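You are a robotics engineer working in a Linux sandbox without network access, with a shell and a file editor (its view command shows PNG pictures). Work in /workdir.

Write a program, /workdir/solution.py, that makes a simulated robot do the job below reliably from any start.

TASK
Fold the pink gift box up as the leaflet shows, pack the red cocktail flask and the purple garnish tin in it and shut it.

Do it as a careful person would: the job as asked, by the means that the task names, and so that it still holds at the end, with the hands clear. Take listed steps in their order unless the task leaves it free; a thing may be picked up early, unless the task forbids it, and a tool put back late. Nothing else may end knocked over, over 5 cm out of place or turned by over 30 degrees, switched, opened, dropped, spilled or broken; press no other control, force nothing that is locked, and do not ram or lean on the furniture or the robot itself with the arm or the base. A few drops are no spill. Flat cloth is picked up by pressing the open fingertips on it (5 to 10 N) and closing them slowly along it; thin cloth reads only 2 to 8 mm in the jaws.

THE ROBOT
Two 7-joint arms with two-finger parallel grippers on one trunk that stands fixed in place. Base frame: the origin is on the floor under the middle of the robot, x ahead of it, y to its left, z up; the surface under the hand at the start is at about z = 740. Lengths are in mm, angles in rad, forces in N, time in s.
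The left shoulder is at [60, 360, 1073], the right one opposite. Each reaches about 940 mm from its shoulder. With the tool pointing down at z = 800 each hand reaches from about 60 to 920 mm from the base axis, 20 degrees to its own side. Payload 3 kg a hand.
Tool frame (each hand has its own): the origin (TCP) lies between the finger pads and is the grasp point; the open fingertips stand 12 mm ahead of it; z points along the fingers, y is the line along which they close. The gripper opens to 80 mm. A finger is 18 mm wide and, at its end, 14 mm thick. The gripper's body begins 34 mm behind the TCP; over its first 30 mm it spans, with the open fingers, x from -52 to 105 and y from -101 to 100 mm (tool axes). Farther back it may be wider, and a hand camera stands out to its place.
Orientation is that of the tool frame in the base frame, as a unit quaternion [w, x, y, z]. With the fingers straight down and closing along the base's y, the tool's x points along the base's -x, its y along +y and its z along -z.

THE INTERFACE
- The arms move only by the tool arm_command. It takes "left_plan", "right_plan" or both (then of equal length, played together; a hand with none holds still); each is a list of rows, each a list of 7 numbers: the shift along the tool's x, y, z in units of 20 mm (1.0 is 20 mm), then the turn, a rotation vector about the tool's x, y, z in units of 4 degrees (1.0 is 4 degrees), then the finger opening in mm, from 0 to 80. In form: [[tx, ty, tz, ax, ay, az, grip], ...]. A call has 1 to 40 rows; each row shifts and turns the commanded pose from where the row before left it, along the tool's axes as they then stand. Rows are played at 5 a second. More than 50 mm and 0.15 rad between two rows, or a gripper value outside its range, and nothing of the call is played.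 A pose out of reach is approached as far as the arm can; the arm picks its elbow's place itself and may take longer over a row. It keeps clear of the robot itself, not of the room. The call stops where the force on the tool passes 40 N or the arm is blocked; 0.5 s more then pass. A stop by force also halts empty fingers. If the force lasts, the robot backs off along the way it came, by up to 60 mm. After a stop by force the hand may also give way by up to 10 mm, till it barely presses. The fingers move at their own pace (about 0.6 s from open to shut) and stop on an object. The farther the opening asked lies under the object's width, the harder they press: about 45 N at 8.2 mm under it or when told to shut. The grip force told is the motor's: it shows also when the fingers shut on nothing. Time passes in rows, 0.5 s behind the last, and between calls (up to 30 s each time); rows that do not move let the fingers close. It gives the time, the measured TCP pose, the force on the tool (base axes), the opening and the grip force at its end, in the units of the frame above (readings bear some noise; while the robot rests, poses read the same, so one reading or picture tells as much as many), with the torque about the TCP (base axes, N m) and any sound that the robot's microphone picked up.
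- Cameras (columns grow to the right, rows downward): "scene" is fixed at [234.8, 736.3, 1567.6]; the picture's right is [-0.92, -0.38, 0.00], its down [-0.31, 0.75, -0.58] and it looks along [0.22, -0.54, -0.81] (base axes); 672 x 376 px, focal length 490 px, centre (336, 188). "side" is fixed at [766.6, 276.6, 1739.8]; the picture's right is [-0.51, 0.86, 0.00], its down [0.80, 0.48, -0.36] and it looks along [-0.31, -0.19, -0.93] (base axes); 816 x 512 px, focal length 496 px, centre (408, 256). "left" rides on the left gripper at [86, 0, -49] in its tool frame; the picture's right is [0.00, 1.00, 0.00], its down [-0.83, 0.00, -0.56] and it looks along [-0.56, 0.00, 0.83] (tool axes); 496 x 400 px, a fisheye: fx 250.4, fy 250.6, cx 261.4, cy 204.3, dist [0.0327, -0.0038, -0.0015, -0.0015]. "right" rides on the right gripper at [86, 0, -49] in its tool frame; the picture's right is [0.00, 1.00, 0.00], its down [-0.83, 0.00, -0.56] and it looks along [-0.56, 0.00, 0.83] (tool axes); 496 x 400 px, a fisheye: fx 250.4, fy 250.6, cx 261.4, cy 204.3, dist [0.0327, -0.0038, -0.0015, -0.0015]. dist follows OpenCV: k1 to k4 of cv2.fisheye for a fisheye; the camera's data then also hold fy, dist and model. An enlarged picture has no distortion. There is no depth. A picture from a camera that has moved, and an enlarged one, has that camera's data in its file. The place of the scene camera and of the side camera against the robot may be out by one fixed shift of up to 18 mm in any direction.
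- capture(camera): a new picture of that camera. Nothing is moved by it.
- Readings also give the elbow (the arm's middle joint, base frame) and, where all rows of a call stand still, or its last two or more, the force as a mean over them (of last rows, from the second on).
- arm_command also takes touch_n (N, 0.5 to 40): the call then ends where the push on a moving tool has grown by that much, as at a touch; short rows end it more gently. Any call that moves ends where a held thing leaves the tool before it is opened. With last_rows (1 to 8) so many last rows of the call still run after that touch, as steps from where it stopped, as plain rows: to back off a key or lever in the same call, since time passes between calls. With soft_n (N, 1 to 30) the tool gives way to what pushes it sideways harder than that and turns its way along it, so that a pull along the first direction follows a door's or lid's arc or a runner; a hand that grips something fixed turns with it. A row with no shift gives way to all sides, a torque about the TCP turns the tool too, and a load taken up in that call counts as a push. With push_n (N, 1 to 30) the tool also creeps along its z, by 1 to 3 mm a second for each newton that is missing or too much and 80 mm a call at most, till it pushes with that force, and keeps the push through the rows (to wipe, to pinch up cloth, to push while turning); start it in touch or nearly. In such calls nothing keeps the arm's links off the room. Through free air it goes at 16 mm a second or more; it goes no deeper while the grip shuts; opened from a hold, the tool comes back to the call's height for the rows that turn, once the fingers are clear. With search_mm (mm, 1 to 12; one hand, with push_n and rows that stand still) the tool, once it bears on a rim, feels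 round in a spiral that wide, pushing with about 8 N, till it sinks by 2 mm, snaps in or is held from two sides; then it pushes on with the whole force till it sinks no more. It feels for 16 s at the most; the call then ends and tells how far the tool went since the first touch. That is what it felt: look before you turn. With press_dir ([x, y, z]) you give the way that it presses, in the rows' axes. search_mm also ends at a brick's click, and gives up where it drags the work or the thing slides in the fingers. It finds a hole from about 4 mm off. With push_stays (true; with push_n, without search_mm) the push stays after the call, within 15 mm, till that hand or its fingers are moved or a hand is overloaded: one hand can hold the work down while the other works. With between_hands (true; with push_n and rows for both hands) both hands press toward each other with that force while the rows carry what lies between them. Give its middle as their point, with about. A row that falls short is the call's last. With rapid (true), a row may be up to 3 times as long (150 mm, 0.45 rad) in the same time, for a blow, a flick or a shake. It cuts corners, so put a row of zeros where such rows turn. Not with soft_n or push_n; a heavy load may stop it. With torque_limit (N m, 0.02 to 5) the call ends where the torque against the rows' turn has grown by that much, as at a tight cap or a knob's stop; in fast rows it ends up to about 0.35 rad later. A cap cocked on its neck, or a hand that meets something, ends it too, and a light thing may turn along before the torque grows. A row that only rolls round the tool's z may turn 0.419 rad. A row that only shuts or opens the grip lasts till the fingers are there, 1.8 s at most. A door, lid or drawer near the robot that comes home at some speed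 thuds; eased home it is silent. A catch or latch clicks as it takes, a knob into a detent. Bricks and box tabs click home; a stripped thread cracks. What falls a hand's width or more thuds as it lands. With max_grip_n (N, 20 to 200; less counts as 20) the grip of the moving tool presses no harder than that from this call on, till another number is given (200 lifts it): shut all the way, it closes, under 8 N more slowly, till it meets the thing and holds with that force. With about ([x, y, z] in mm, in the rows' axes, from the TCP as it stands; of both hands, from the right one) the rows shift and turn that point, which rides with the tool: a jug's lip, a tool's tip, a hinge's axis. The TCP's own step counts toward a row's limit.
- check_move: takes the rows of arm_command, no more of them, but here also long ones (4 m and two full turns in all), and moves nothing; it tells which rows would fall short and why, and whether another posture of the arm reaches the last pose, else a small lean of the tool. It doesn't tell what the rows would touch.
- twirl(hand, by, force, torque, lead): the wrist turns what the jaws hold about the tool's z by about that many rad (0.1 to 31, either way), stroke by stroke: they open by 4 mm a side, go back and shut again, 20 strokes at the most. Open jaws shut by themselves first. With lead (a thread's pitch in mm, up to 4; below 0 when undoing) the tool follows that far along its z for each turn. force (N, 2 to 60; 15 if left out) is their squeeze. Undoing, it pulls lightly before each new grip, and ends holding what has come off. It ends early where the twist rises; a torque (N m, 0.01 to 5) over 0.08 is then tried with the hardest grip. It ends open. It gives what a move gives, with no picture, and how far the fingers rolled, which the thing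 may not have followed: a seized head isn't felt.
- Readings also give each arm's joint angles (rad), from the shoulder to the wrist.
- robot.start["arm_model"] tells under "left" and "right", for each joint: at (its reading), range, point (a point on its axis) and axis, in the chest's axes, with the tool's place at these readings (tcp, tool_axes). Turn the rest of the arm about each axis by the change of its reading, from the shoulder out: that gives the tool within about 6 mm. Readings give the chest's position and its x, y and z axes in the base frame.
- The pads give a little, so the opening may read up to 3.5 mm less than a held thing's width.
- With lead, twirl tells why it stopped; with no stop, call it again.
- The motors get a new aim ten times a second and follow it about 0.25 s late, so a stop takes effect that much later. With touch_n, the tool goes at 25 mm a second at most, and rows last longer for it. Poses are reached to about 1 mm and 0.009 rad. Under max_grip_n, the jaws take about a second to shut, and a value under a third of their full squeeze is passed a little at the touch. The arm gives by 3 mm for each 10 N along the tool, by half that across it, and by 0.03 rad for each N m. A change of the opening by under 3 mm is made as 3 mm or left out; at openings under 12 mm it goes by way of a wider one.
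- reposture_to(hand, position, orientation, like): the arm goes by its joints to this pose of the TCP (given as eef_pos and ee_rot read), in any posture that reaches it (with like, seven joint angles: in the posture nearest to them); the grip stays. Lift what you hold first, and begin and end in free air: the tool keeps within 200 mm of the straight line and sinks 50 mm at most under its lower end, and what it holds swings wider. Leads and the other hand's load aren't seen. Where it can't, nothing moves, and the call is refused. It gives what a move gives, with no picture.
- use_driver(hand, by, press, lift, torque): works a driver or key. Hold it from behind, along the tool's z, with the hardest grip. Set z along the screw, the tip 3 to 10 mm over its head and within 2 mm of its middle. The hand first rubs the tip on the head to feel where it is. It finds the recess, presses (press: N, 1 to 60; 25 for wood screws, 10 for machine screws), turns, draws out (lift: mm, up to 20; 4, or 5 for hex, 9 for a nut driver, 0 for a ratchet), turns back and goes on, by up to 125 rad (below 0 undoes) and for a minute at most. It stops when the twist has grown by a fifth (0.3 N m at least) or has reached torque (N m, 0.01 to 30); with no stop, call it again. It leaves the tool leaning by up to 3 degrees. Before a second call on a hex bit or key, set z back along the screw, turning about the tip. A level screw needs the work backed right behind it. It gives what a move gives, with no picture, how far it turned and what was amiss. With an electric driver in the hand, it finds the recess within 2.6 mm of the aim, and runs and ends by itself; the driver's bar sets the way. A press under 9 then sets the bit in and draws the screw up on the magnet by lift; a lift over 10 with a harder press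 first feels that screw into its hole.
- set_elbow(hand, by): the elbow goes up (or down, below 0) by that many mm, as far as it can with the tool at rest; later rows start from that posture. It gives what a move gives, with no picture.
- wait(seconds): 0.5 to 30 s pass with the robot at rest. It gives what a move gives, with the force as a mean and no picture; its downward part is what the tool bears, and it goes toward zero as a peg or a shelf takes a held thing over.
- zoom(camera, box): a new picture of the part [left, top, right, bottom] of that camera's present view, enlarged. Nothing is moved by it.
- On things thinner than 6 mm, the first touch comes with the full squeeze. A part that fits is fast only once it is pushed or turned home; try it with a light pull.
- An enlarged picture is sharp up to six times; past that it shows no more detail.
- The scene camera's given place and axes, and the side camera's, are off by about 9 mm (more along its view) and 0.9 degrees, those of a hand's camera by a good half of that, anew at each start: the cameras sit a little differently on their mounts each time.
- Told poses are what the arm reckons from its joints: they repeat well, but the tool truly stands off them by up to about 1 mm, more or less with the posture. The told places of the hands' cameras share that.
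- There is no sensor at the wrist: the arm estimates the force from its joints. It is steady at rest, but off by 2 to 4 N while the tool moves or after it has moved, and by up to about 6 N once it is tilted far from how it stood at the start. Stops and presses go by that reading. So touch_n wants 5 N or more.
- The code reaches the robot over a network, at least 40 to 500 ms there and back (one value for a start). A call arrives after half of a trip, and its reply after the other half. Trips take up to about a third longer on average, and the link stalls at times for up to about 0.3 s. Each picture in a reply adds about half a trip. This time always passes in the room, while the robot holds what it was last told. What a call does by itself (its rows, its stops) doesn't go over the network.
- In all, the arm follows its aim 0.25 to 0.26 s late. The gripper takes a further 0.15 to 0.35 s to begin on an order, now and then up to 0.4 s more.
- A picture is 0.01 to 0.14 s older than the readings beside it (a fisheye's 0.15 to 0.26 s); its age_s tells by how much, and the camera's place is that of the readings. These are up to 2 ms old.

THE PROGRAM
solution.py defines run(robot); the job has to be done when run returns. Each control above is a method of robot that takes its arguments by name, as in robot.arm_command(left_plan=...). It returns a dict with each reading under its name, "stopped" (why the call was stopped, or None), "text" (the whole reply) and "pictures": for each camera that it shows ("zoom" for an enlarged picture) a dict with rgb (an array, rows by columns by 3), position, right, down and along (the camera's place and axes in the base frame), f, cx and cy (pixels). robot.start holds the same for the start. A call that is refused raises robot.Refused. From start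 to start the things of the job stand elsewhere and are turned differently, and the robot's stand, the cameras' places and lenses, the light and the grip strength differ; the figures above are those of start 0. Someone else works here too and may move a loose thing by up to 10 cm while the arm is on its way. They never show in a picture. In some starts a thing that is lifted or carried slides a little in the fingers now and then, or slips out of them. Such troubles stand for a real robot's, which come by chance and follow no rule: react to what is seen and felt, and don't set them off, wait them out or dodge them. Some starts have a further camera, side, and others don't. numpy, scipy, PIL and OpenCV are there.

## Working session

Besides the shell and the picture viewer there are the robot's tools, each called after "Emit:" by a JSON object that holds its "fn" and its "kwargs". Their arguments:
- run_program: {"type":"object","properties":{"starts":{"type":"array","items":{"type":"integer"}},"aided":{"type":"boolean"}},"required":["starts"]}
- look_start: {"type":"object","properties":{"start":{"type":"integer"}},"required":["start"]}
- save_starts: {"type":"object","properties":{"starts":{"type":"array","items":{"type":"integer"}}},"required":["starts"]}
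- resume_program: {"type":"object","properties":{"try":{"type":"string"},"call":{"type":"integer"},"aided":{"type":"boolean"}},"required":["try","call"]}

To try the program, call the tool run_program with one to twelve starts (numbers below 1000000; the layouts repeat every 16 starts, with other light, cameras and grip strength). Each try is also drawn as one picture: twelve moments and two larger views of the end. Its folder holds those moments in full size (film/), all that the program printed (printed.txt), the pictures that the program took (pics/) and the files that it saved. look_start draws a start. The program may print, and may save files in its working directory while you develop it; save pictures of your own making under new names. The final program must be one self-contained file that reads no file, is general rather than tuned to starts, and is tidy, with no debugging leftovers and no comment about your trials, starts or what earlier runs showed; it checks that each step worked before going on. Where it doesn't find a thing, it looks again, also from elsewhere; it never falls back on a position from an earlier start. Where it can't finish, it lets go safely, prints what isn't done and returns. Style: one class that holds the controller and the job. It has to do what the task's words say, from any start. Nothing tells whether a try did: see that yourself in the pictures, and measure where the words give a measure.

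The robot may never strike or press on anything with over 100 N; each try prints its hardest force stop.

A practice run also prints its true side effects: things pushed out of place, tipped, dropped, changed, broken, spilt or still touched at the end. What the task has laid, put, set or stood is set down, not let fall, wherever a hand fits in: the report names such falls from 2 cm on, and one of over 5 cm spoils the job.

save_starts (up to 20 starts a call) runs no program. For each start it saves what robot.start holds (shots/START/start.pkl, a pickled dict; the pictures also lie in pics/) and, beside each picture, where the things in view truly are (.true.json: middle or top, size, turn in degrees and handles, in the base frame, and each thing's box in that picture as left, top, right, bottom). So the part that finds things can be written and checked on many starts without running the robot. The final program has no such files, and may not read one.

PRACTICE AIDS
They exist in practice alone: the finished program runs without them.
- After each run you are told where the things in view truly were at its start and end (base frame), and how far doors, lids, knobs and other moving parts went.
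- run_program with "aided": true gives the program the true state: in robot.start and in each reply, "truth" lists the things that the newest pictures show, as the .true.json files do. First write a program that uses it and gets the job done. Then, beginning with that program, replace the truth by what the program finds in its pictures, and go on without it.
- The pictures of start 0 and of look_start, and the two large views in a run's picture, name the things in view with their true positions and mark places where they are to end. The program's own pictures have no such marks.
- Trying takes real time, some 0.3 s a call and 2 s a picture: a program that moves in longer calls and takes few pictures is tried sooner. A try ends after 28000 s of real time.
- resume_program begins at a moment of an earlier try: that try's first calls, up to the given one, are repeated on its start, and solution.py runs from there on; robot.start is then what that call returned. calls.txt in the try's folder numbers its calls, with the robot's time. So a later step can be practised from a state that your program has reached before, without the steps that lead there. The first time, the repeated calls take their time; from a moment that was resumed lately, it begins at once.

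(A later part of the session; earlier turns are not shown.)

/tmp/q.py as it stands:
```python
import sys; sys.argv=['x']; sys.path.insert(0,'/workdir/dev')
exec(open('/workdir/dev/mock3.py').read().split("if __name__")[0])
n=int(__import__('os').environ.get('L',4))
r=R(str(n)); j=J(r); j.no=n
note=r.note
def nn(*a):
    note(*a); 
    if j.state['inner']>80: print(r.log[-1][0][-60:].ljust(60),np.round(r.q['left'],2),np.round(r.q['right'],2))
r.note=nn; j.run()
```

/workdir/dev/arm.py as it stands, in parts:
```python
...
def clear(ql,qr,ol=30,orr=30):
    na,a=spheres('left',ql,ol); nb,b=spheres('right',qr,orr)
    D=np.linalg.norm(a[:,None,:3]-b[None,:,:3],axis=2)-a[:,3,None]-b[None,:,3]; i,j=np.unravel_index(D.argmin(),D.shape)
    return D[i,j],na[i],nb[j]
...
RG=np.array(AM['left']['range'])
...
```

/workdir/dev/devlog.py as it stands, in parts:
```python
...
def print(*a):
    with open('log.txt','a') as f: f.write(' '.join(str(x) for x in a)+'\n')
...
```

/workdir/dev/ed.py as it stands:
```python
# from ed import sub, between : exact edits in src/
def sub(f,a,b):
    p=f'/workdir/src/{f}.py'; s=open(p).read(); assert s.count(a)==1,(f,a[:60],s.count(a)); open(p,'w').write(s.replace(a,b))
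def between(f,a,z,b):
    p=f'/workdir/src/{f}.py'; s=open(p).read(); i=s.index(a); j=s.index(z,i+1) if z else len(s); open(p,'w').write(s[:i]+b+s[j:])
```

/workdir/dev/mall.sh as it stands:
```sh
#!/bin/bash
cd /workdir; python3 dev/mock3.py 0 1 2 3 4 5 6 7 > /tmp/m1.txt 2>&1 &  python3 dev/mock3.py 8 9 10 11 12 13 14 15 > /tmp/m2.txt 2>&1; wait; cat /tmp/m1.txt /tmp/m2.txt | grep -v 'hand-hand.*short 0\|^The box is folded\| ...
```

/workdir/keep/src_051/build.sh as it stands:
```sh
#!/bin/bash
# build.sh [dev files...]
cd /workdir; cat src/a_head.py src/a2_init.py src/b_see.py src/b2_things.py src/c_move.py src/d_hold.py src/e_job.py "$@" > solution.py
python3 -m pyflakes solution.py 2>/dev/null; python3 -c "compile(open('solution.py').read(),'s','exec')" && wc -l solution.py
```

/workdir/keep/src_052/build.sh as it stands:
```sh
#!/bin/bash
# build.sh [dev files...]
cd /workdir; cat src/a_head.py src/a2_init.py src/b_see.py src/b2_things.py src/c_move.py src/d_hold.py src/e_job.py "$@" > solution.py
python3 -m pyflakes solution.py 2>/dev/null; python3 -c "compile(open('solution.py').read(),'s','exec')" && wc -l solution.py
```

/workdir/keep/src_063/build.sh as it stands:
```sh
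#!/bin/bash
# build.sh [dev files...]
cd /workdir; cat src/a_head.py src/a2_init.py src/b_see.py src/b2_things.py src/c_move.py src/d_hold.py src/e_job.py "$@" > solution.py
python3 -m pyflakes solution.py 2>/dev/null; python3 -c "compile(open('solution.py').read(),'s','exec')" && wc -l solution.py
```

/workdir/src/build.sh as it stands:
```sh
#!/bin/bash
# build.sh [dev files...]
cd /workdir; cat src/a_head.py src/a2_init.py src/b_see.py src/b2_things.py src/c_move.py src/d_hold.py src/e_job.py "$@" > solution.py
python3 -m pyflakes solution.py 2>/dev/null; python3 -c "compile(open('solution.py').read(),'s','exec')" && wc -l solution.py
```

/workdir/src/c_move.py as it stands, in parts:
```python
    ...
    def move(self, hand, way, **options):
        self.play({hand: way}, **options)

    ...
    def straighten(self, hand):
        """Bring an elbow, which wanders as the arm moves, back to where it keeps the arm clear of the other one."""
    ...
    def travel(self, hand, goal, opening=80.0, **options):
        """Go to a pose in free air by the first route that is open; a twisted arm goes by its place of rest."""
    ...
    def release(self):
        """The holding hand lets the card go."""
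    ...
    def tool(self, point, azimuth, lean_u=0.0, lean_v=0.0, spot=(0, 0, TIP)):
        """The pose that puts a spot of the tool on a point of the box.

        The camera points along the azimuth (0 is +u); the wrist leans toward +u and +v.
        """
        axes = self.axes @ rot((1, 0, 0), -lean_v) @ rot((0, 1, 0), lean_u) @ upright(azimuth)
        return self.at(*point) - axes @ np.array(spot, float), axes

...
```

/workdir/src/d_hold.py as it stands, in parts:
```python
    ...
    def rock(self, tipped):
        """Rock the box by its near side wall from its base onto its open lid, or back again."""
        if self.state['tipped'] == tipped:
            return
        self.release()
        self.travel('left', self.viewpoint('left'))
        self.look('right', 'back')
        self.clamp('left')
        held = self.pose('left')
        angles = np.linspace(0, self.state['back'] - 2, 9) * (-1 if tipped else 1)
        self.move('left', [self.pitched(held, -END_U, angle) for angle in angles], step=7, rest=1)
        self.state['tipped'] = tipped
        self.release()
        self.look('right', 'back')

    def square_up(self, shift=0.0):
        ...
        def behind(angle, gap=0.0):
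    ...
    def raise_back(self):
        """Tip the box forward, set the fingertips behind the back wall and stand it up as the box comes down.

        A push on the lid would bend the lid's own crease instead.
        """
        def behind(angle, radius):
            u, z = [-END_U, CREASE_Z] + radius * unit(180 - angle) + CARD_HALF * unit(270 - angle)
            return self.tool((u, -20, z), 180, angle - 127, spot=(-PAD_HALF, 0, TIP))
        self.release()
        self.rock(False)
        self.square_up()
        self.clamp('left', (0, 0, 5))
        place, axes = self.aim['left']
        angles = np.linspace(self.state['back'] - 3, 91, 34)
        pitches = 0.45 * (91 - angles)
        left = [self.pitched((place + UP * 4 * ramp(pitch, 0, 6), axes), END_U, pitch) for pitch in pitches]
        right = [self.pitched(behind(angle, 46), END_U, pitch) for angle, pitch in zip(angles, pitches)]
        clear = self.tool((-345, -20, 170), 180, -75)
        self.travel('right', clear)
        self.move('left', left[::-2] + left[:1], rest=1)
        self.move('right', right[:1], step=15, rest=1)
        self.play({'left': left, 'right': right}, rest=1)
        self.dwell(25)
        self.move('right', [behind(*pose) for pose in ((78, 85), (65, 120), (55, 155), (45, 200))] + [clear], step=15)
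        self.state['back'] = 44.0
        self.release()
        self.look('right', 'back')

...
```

```bash
cd /workdir && python3 - <<'EOF'
import sys; sys.path.insert(0,'/workdir/dev')
from ed import *
sub('d_hold','''        self.state['tipped'] = tipped
        self.release()
''','''        self.state['tipped'] = tipped
        self.release()
        self.straighten('left')
''')
from arm import RG; print(RG.T)
EOF
src/build.sh; L=0 python3 /tmp/q.py | grep -n "rock\|raise_back\|seat" | grep -v "grip\|swing_side" | cut -c1-170
```

```text
[[-2.86234 -1.72788 -2.86234  0.10472 -2.86234 -0.57596 -3.64774]
 [ 2.86234  1.72788  2.86234  3.03687  2.86234  3.12414  2.07694]]
1709 solution.py
10:raise_back/clamp/look/travel/arm_command/note                [-0.63 -0.38  0.28  2.54  0.12  0.97 -0.44] [ 0.48  0.12  0.22  2.45 -0.05  0.57 -0.84]
11:raise_back/clamp/pinch_side/approach/travel/arm_command/note [ 0.05  0.01  0.54  2.83  0.26  0.26 -1.22] [ 0.48  0.12  0.22  2.45 -0.05  0.57 -0.84]
12:raise_back/clamp/pinch_side/arm_command/note                 [ 0.2   0.27  0.32  2.79 -0.1   0.06 -0.97] [ 0.48  0.12  0.22  2.45 -0.05  0.57 -0.84]
16:raise_back/travel/arm_command/note                           [ 0.21  0.28  0.3   2.78 -0.11  0.05 -0.96] [-0.06  0.22 -0.01  2.52  1.4   1.36 -2.72]
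17:raise_back/arm_command/note                                  [-1.4   0.9   1.14  2.92 -0.33  0.08 -1.56] [-0.06  0.22 -0.01  2.52  1.4   1.36 -2.72]
18:raise_back/arm_command/note                                  [-1.4   0.9   1.14  2.92 -0.33  0.08 -1.56] [ 0.23  0.58  0.29  2.23  1.97  1.24 -2.89]
19:raise_back/arm_command/note                                  [ 0.23  0.28  0.29  2.78 -0.06  0.05 -1.  ] [ 0.58  0.56  0.21  2.12  1.51  0.34 -2.27]
20:raise_back/arm_command/note                                  [ 0.23  0.28  0.29  2.78 -0.06  0.05 -1.  ] [-0.05  0.22 -0.01  2.52  1.41  1.36 -2.72]
21:raise_back/release/let_go/arm_command/note                   [ 0.23  0.28  0.29  2.78 -0.06  0.05 -1.  ] [-0.05  0.22 -0.01  2.52  1.41  1.36 -2.72]
23:raise_back/release/let_go/arm_command/note                   [-0.01 -0.14  0.62  2.84  0.4   0.4  -1.34] [-0.05  0.22 -0.01  2.52  1.41  1.36 -2.72]
24:raise_back/look/travel/arm_command/note                      [-0.01 -0.14  0.62  2.84  0.4   0.4  -1.34] [-0.29 -0.64  0.86  2.64  0.55  1.02  0.15]
25:rease_wing/hold_lid/rock/travel/straighten/reposture_to/note [ 0.27 -0.12  0.32  2.84  0.3   0.38 -1.26] [-0.29 -0.64  0.86  2.64  0.55  1.02  0.15]
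26:crease_wing/hold_lid/rock/travel/arm_command/note            [-0.03 -0.17  0.03  2.82  0.01  0.49 -1.58] [-0.29 -0.64  0.86  2.64  0.55  1.02  0.15]
28:d_lid/rock/clamp/pinch_side/approach/travel/arm_command/note [ 0.26 -0.01  0.07  2.84  1.34  0.51 -2.5 ] [-0.29 -0.64  0.86  2.64  0.55  1.02  0.15]
29:crease_wing/hold_lid/rock/clamp/pinch_side/arm_command/note  [ 0.31  0.22  0.12  2.72  1.63  0.45 -2.74] [-0.29 -0.64  0.86  2.64  0.55  1.02  0.15]
33:crease_wing/hold_lid/rock/arm_command/note                   [ 0.68  0.03 -0.03  2.68 -0.31  0.58 -0.66] [-0.29 -0.64  0.86  2.64  0.55  1.02  0.15]
34:crease_wing/hold_lid/rock/release/let_go/arm_command/note    [ 0.68  0.03 -0.03  2.68 -0.31  0.58 -0.66] [-0.29 -0.64  0.86  2.64  0.55  1.02  0.15]
36:crease_wing/hold_lid/rock/release/let_go/arm_command/note    [ 0.72 -0.17  0.01  2.58 -0.2   0.88 -0.7 ] [-0.29 -0.64  0.86  2.64  0.55  1.02  0.15]
37:crease_wing/hold_lid/rock/straighten/reposture_to/note       [ 0.44 -0.17  0.29  2.58 -0.14  0.87 -0.75] [-0.29 -0.64  0.86  2.64  0.55  1.02  0.15]
83:rock/travel/arm_command/note                                 [ 0.39 -0.18 -0.42  2.81 -0.16  0.5  -1.46] [ 0.07 -0.17  0.29  2.82  0.1   0.49 -0.53]
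84:rock/look/travel/straighten/reposture_to/note                [ 0.39 -0.18 -0.42  2.81 -0.16  0.5  -1.46] [ 0.23 -0.17  0.11  2.82  0.04  0.49 -0.48]
85:rock/look/travel/arm_command/note                            [ 0.39 -0.18 -0.42  2.81 -0.16  0.5  -1.46] [ 0.21 -0.45  0.37  2.67  0.2   0.91  0.42]
87:rock/clamp/pinch_side/approach/travel/arm_command/note       [ 0.12 -0.13  0.6   2.61 -0.16  0.8  -0.74] [ 0.21 -0.45  0.37  2.67  0.2   0.91  0.42]
88:rock/clamp/pinch_side/arm_command/note                       [ 0.08  0.03  0.59  2.65 -0.35  0.65 -0.6 ] [ 0.21 -0.45  0.37  2.67  0.2   0.91  0.42]
92:rock/arm_command/note                                        [-0.7   0.5   1.1   2.74  1.36  0.02 -2.62] [ 0.21 -0.45  0.37  2.67  0.2   0.91  0.42]
93:rock/release/let_go/arm_command/note                         [-0.7   0.5   1.1   2.74  1.36  0.02 -2.62] [ 0.21 -0.45  0.37  2.67  0.2   0.91  0.42]
95:rock/release/let_go/arm_command/note                         [-0.87 -0.39  1.08  2.88  1.28  0.87 -2.45] [ 0.21 -0.45  0.37  2.67  0.2   0.91  0.42]
96:rock/straighten/reposture_to/note                            [-0.46 -0.25  0.66  2.89  1.15  0.7  -2.38] [ 0.21 -0.45  0.37  2.67  0.2   0.91  0.42]
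97:rock/look/travel/straighten/reposture_to/note                [-0.46 -0.25  0.66  2.89  1.15  0.7  -2.38] [ 0.42 -0.43  0.16  2.67  0.09  0.9   0.51]
98:rock/look/travel/arm_command/note                            [-0.46 -0.25  0.66  2.89  1.15  0.7  -2.38] [ 0.47 -0.24  0.3   2.48  0.09  0.88  0.7 ]
100:raise_back/clamp/pinch_side/approach/travel/arm_command/note [-0.37  0.02  0.96  2.83  0.23  0.26 -1.21] [ 0.47 -0.24  0.3   2.48  0.09  0.88  0.7 ]
101:raise_back/clamp/pinch_side/arm_command/note                 [ 0.03  0.29  0.41  2.77 -0.44  0.08 -0.72] [ 0.47 -0.24  0.3   2.48  0.09  0.88  0.7 ]
105:raise_back/travel/straighten/reposture_to/note               [ 0.05  0.3   0.38  2.76 -0.45  0.07 -0.71] [ 0.65 -0.23  0.12  2.49  0.03  0.88  0.74]
106:raise_back/travel/arm_command/note                           [ 0.05  0.3   0.38  2.76 -0.45  0.07 -0.71] [ 1.58 -1.28 -1.83  2.64  0.08  0.5  -1.9 ]
107:raise_back/arm_command/note                                  [-1.15  0.7   1.07  2.89 -0.59 -0.02 -1.15] [ 1.58 -1.28 -1.83  2.64  0.08  0.5  -1.9 ]
108:raise_back/arm_command/note                                  [-1.15  0.7   1.07  2.89 -0.59 -0.02 -1.15] [ 2.41 -1.54 -1.91  2.39  0.11 -0.11 -1.88]
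109:raise_back/arm_command/note                                  [ 0.07  0.3   0.37  2.77 -0.42  0.06 -0.73] [ 2.86 -0.98 -2.33  2.18 -1.06  0.03 -0.31]
110:raise_back/arm_command/note                                  [ 0.07  0.3   0.37  2.77 -0.42  0.06 -0.73] [ 1.5  -1.55 -1.91  2.62 -0.49  0.56 -1.49]
111:raise_back/release/let_go/arm_command/note                   [ 0.07  0.3   0.37  2.77 -0.42  0.06 -0.73] [ 1.5  -1.55 -1.91  2.62 -0.49  0.56 -1.49]
113:raise_back/release/let_go/arm_command/note                   [-0.4  -0.2   1.05  2.82  0.6   0.44 -1.48] [ 1.5  -1.55 -1.91  2.62 -0.49  0.56 -1.49]
115:raise_back/look/travel/park/travel/arm_command/note          [-0.4  -0.2   1.05  2.82  0.6   0.44 -1.48] [ 0.91 -0.37 -0.43  2.51 -0.18  0.98  0.61]
116:raise_back/look/travel/straighten/reposture_to/note          [-0.4  -0.2   1.05  2.82  0.6   0.44 -1.48] [ 0.48 -0.33 -0.01  2.51 -0.01  0.96  0.47]
117:raise_back/look/travel/arm_command/note                      [-0.4  -0.2   1.05  2.82  0.6   0.44 -1.48] [ 0.6  -0.23  0.17  2.49  0.05  0.88  0.73]
119:seat_front/press/approach/travel/arm_command/note            [-0.65 -0.03  0.99  2.69  0.05  0.47  0.3 ] [ 0.6  -0.23  0.17  2.49  0.05  0.88  0.73]
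120:seat_front/press/arm_command/note                            [-0.5   0.28  0.72  2.64 -0.58  0.34  0.75] [ 0.6  -0.23  0.17  2.49  0.05  0.88  0.73]
121:seat_front/press/arm_command/note                            [-0.48  0.3   0.69  2.64 -0.61  0.33  0.77] [ 0.6  -0.23  0.17  2.49  0.05  0.88  0.73]
122:seat_front/press/arm_command/note                            [-0.46  0.31  0.65  2.63 -0.65  0.32  0.8 ] [ 0.6  -0.23  0.17  2.49  0.05  0.88  0.73]
123:seat_front/release/rise/arm_command/note                     [-0.73 -0.12  1.09  2.69  0.22  0.52  0.17] [ 0.6  -0.23  0.17  2.49  0.05  0.88  0.73]
```

```bash
cd /workdir && python3 - <<'EOF'
import sys; sys.path.insert(0,'/workdir/dev')
from ed import *
sub('d_hold','''        clear = self.tool((-345, -20, 170), 180, -75)
        self.travel('right', clear)
''','''        clear = [self.tool((-345, -20, 170), 180, lean) for lean in (-25, -75)]
        self.travel('right', clear[0])
        self.move('right', clear[1:])
''')
sub('d_hold','''        self.move('right', [behind(*pose) for pose in ((78, 85), (65, 120), (55, 155), (45, 200))] + [clear], step=15)
''','''        way = [behind(*pose) for pose in ((78, 85), (65, 120), (55, 155), (45, 200))]
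        self.move('right', way + clear[::-1], step=15)
''')
EOF
src/build.sh; time dev/mall.sh | grep -v "^   haul\|^   put\|raise_front\|near_side\|far_side\|set_sides\|fold_ear"
```

```text
1711 solution.py
START 0 {'flask': 65, 'tin': -94} calls 520 time 945 [451.  150.3] reposture (42, 8)
START 1 {'flask': -80, 'tin': 117} calls 519 time 950 [501.  165.3] reposture (40, 151)
  raise_back/clamp/pinch_side/approach/travel    68 l7-hand        sw[1, -1] short 0 lim 0.0 l1
START 2 {'flask': 34, 'tin': -55} calls 520 time 953 [501.  165.3] reposture (41, 153)
  raise_back/clamp/pinch_side/approach/travel    68 l7-hand        sw[1, -1] short 0 lim 0.0 l1
START 3 {'flask': -95, 'tin': 161} calls 610 time 1029 [551.  180.3] reposture (38, 153)
  raise_back/clamp/pinch_side/approach/travel    67 motor-hand     sw[2, 0] short 0 lim 0.0 l1
START 4 {'flask': 115, 'tin': 154} calls 487 time 918 [601.   160.99] reposture (33, 32)
START 5 {'flask': 129, 'tin': 155} calls 488 time 922 [551.  180.3] reposture (34, 155)
  raise_back/clamp/pinch_side/approach/travel    65 motor-hand     sw[1, 1] short 0 lim 0.0 l1
START 6 {'flask': -29, 'tin': -40} calls 545 time 986 [501.  165.3] reposture (41, 153)
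  raise_back/clamp/pinch_side/approach/travel    68 l7-hand        sw[1, -1] short 0 lim 0.0 l1
START 7 {'flask': 17, 'tin': -24} calls 537 time 971 [601.   160.99] reposture (33, 30)
START 8 {'flask': -34, 'tin': 227} calls 561 time 993 [501.  165.3] reposture (45, 154)
  raise_back/clamp/pinch_side/approach/travel    68 l7-hand        sw[1, -1] short 0 lim 0.0 l1
START 9 {'flask': 82, 'tin': 117} calls 488 time 918 [551.  180.3] reposture (34, 156)
  raise_back/clamp/pinch_side/approach/travel    64 motor-hand     sw[0, 1] short 0 lim 0.0 l1
START 10 {'flask': 54, 'tin': 200} calls 488 time 916 [551.  180.3] reposture (34, 154)
  raise_back/clamp/pinch_side/approach/travel    66 motor-hand     sw[1, 1] short 0 lim 0.0 l1
START 11 {'flask': 146, 'tin': 148} calls 497 time 930 [501.  165.3] reposture (43, 154)
  raise_back/clamp/pinch_side/approach/travel    68 l7-hand        sw[1, -1] short 0 lim 0.0 l1
START 12 {'flask': 237, 'tin': 59} calls 494 time 927 [451.  150.3] reposture (42, 8)
START 13 {'flask': -13, 'tin': 163} calls 521 time 958 [451.  150.3] reposture (44, 13)
START 14 {'flask': 132, 'tin': 288} calls 488 time 920 [551.  180.3] reposture (34, 154)
  raise_back/clamp/pinch_side/approach/travel    66 motor-hand     sw[1, 1] short 0 lim 0.0 l1
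START 15 {'flask': 140, 'tin': 46} calls 535 time 989 [601.   160.99] reposture (31, 35)
real	1m55.403s
user	3m35.979s
sys	0m0.297s
```

```bash
cd /workdir && L=5 python3 /tmp/q.py | grep -n "" | grep -v "grip\|swing_side" | cut -c1-170 | awk -F: '$1>84 && $1<106'
```

```text
85:rock/arm_command/note                                        [-0.88  0.65  0.92  2.62 -0.1   0.13 -1.54] [ 0.25 -0.12  0.26  2.36  0.04  0.89  0.49]
86:rock/release/let_go/arm_command/note                         [-0.88  0.65  0.92  2.62 -0.1   0.13 -1.54] [ 0.25 -0.12  0.26  2.36  0.04  0.89  0.49]
88:rock/release/let_go/arm_command/note                         [-1.54  0.51  1.44  2.68 -0.05  0.45 -1.63] [ 0.25 -0.12  0.26  2.36  0.04  0.89  0.49]
89:rock/straighten/reposture_to/note                            [-1.52  0.45  1.45  2.68  0.1   0.45 -1.74] [ 0.25 -0.12  0.26  2.36  0.04  0.89  0.49]
90:rock/look/travel/straighten/reposture_to/note                [-1.52  0.45  1.45  2.68  0.1   0.45 -1.74] [ 0.41 -0.11  0.1   2.36  0.02  0.89  0.51]
91:rock/look/travel/arm_command/note                            [-1.52  0.45  1.45  2.68  0.1   0.45 -1.74] [ 0.49  0.05  0.19  2.17 -0.01  0.92  0.69]
92:ide/approach/travel/park/travel/straighten/reposture_to/note [-1.48  0.35  1.45  2.67  0.31  0.47 -1.89] [ 0.49  0.05  0.19  2.17 -0.01  0.92  0.69]
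93:lamp/pinch_side/approach/travel/park/travel/arm_command/note [-2.86  0.44  2.54  2.53 -0.29  1.   -0.11] [ 0.49  0.05  0.19  2.17 -0.01  0.92  0.69]
94:lamp/pinch_side/approach/travel/straighten/reposture_to/note [-0.22 -0.37 -0.12  2.54 -0.05  0.97 -0.3 ] [ 0.49  0.05  0.19  2.17 -0.01  0.92  0.69]
95:raise_back/clamp/pinch_side/approach/travel/arm_command/note [ 0.34  0.17  0.06  2.58  0.2   0.36 -1.36] [ 0.49  0.05  0.19  2.17 -0.01  0.92  0.69]
96:raise_back/clamp/pinch_side/arm_command/note                 [ 0.33  0.35  0.09  2.55  0.24  0.21 -1.39] [ 0.49  0.05  0.19  2.17 -0.01  0.92  0.69]
100:raise_back/travel/arm_command/note                           [ 0.33  0.37  0.09  2.54  0.24  0.2  -1.39] [ 0.19  0.19  0.09  2.28  0.69  0.66 -1.84]
101:raise_back/arm_command/note                                  [ 0.33  0.37  0.09  2.54  0.24  0.2  -1.39] [-0.13  0.41  0.15  2.21  1.41  1.29 -2.59]
102:raise_back/arm_command/note                                  [-0.61  0.36  0.82  2.56  1.03  0.41 -2.38] [-0.13  0.41  0.15  2.21  1.41  1.29 -2.59]
103:raise_back/arm_command/note                                  [-0.61  0.36  0.82  2.56  1.03  0.41 -2.38] [ 0.21  0.71  0.35  1.9   1.73  0.89 -2.62]
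104:raise_back/arm_command/note                                  [ 0.32  0.37  0.1   2.54  0.23  0.2  -1.39] [ 0.59  0.74  0.11  1.82  1.18  0.44 -1.97]
105:raise_back/arm_command/note                                  [ 0.32  0.37  0.1   2.54  0.23  0.2  -1.39] [ 0.19  0.19  0.1   2.28  0.69  0.66 -1.84]
```

```bash
cd /workdir && ls && ls keep && wc -l src/*.py
```

```text
dev
keep
pics
runs
shots
solution.py
src
start0
snap_052_start48.pkl
snap_052_start53.pkl
snap_052_start56.pkl
snap_052_start56@309.pkl
solution_051.py
solution_052.py
solution_061.py
solution_063.py
src_051
src_052
src_063
src_066
   24 src/a2_init.py
  154 src/a_head.py
   47 src/b2_things.py
  255 src/b_see.py
  315 src/c_move.py
  520 src/d_hold.py
  396 src/e_job.py
 1711 total
```

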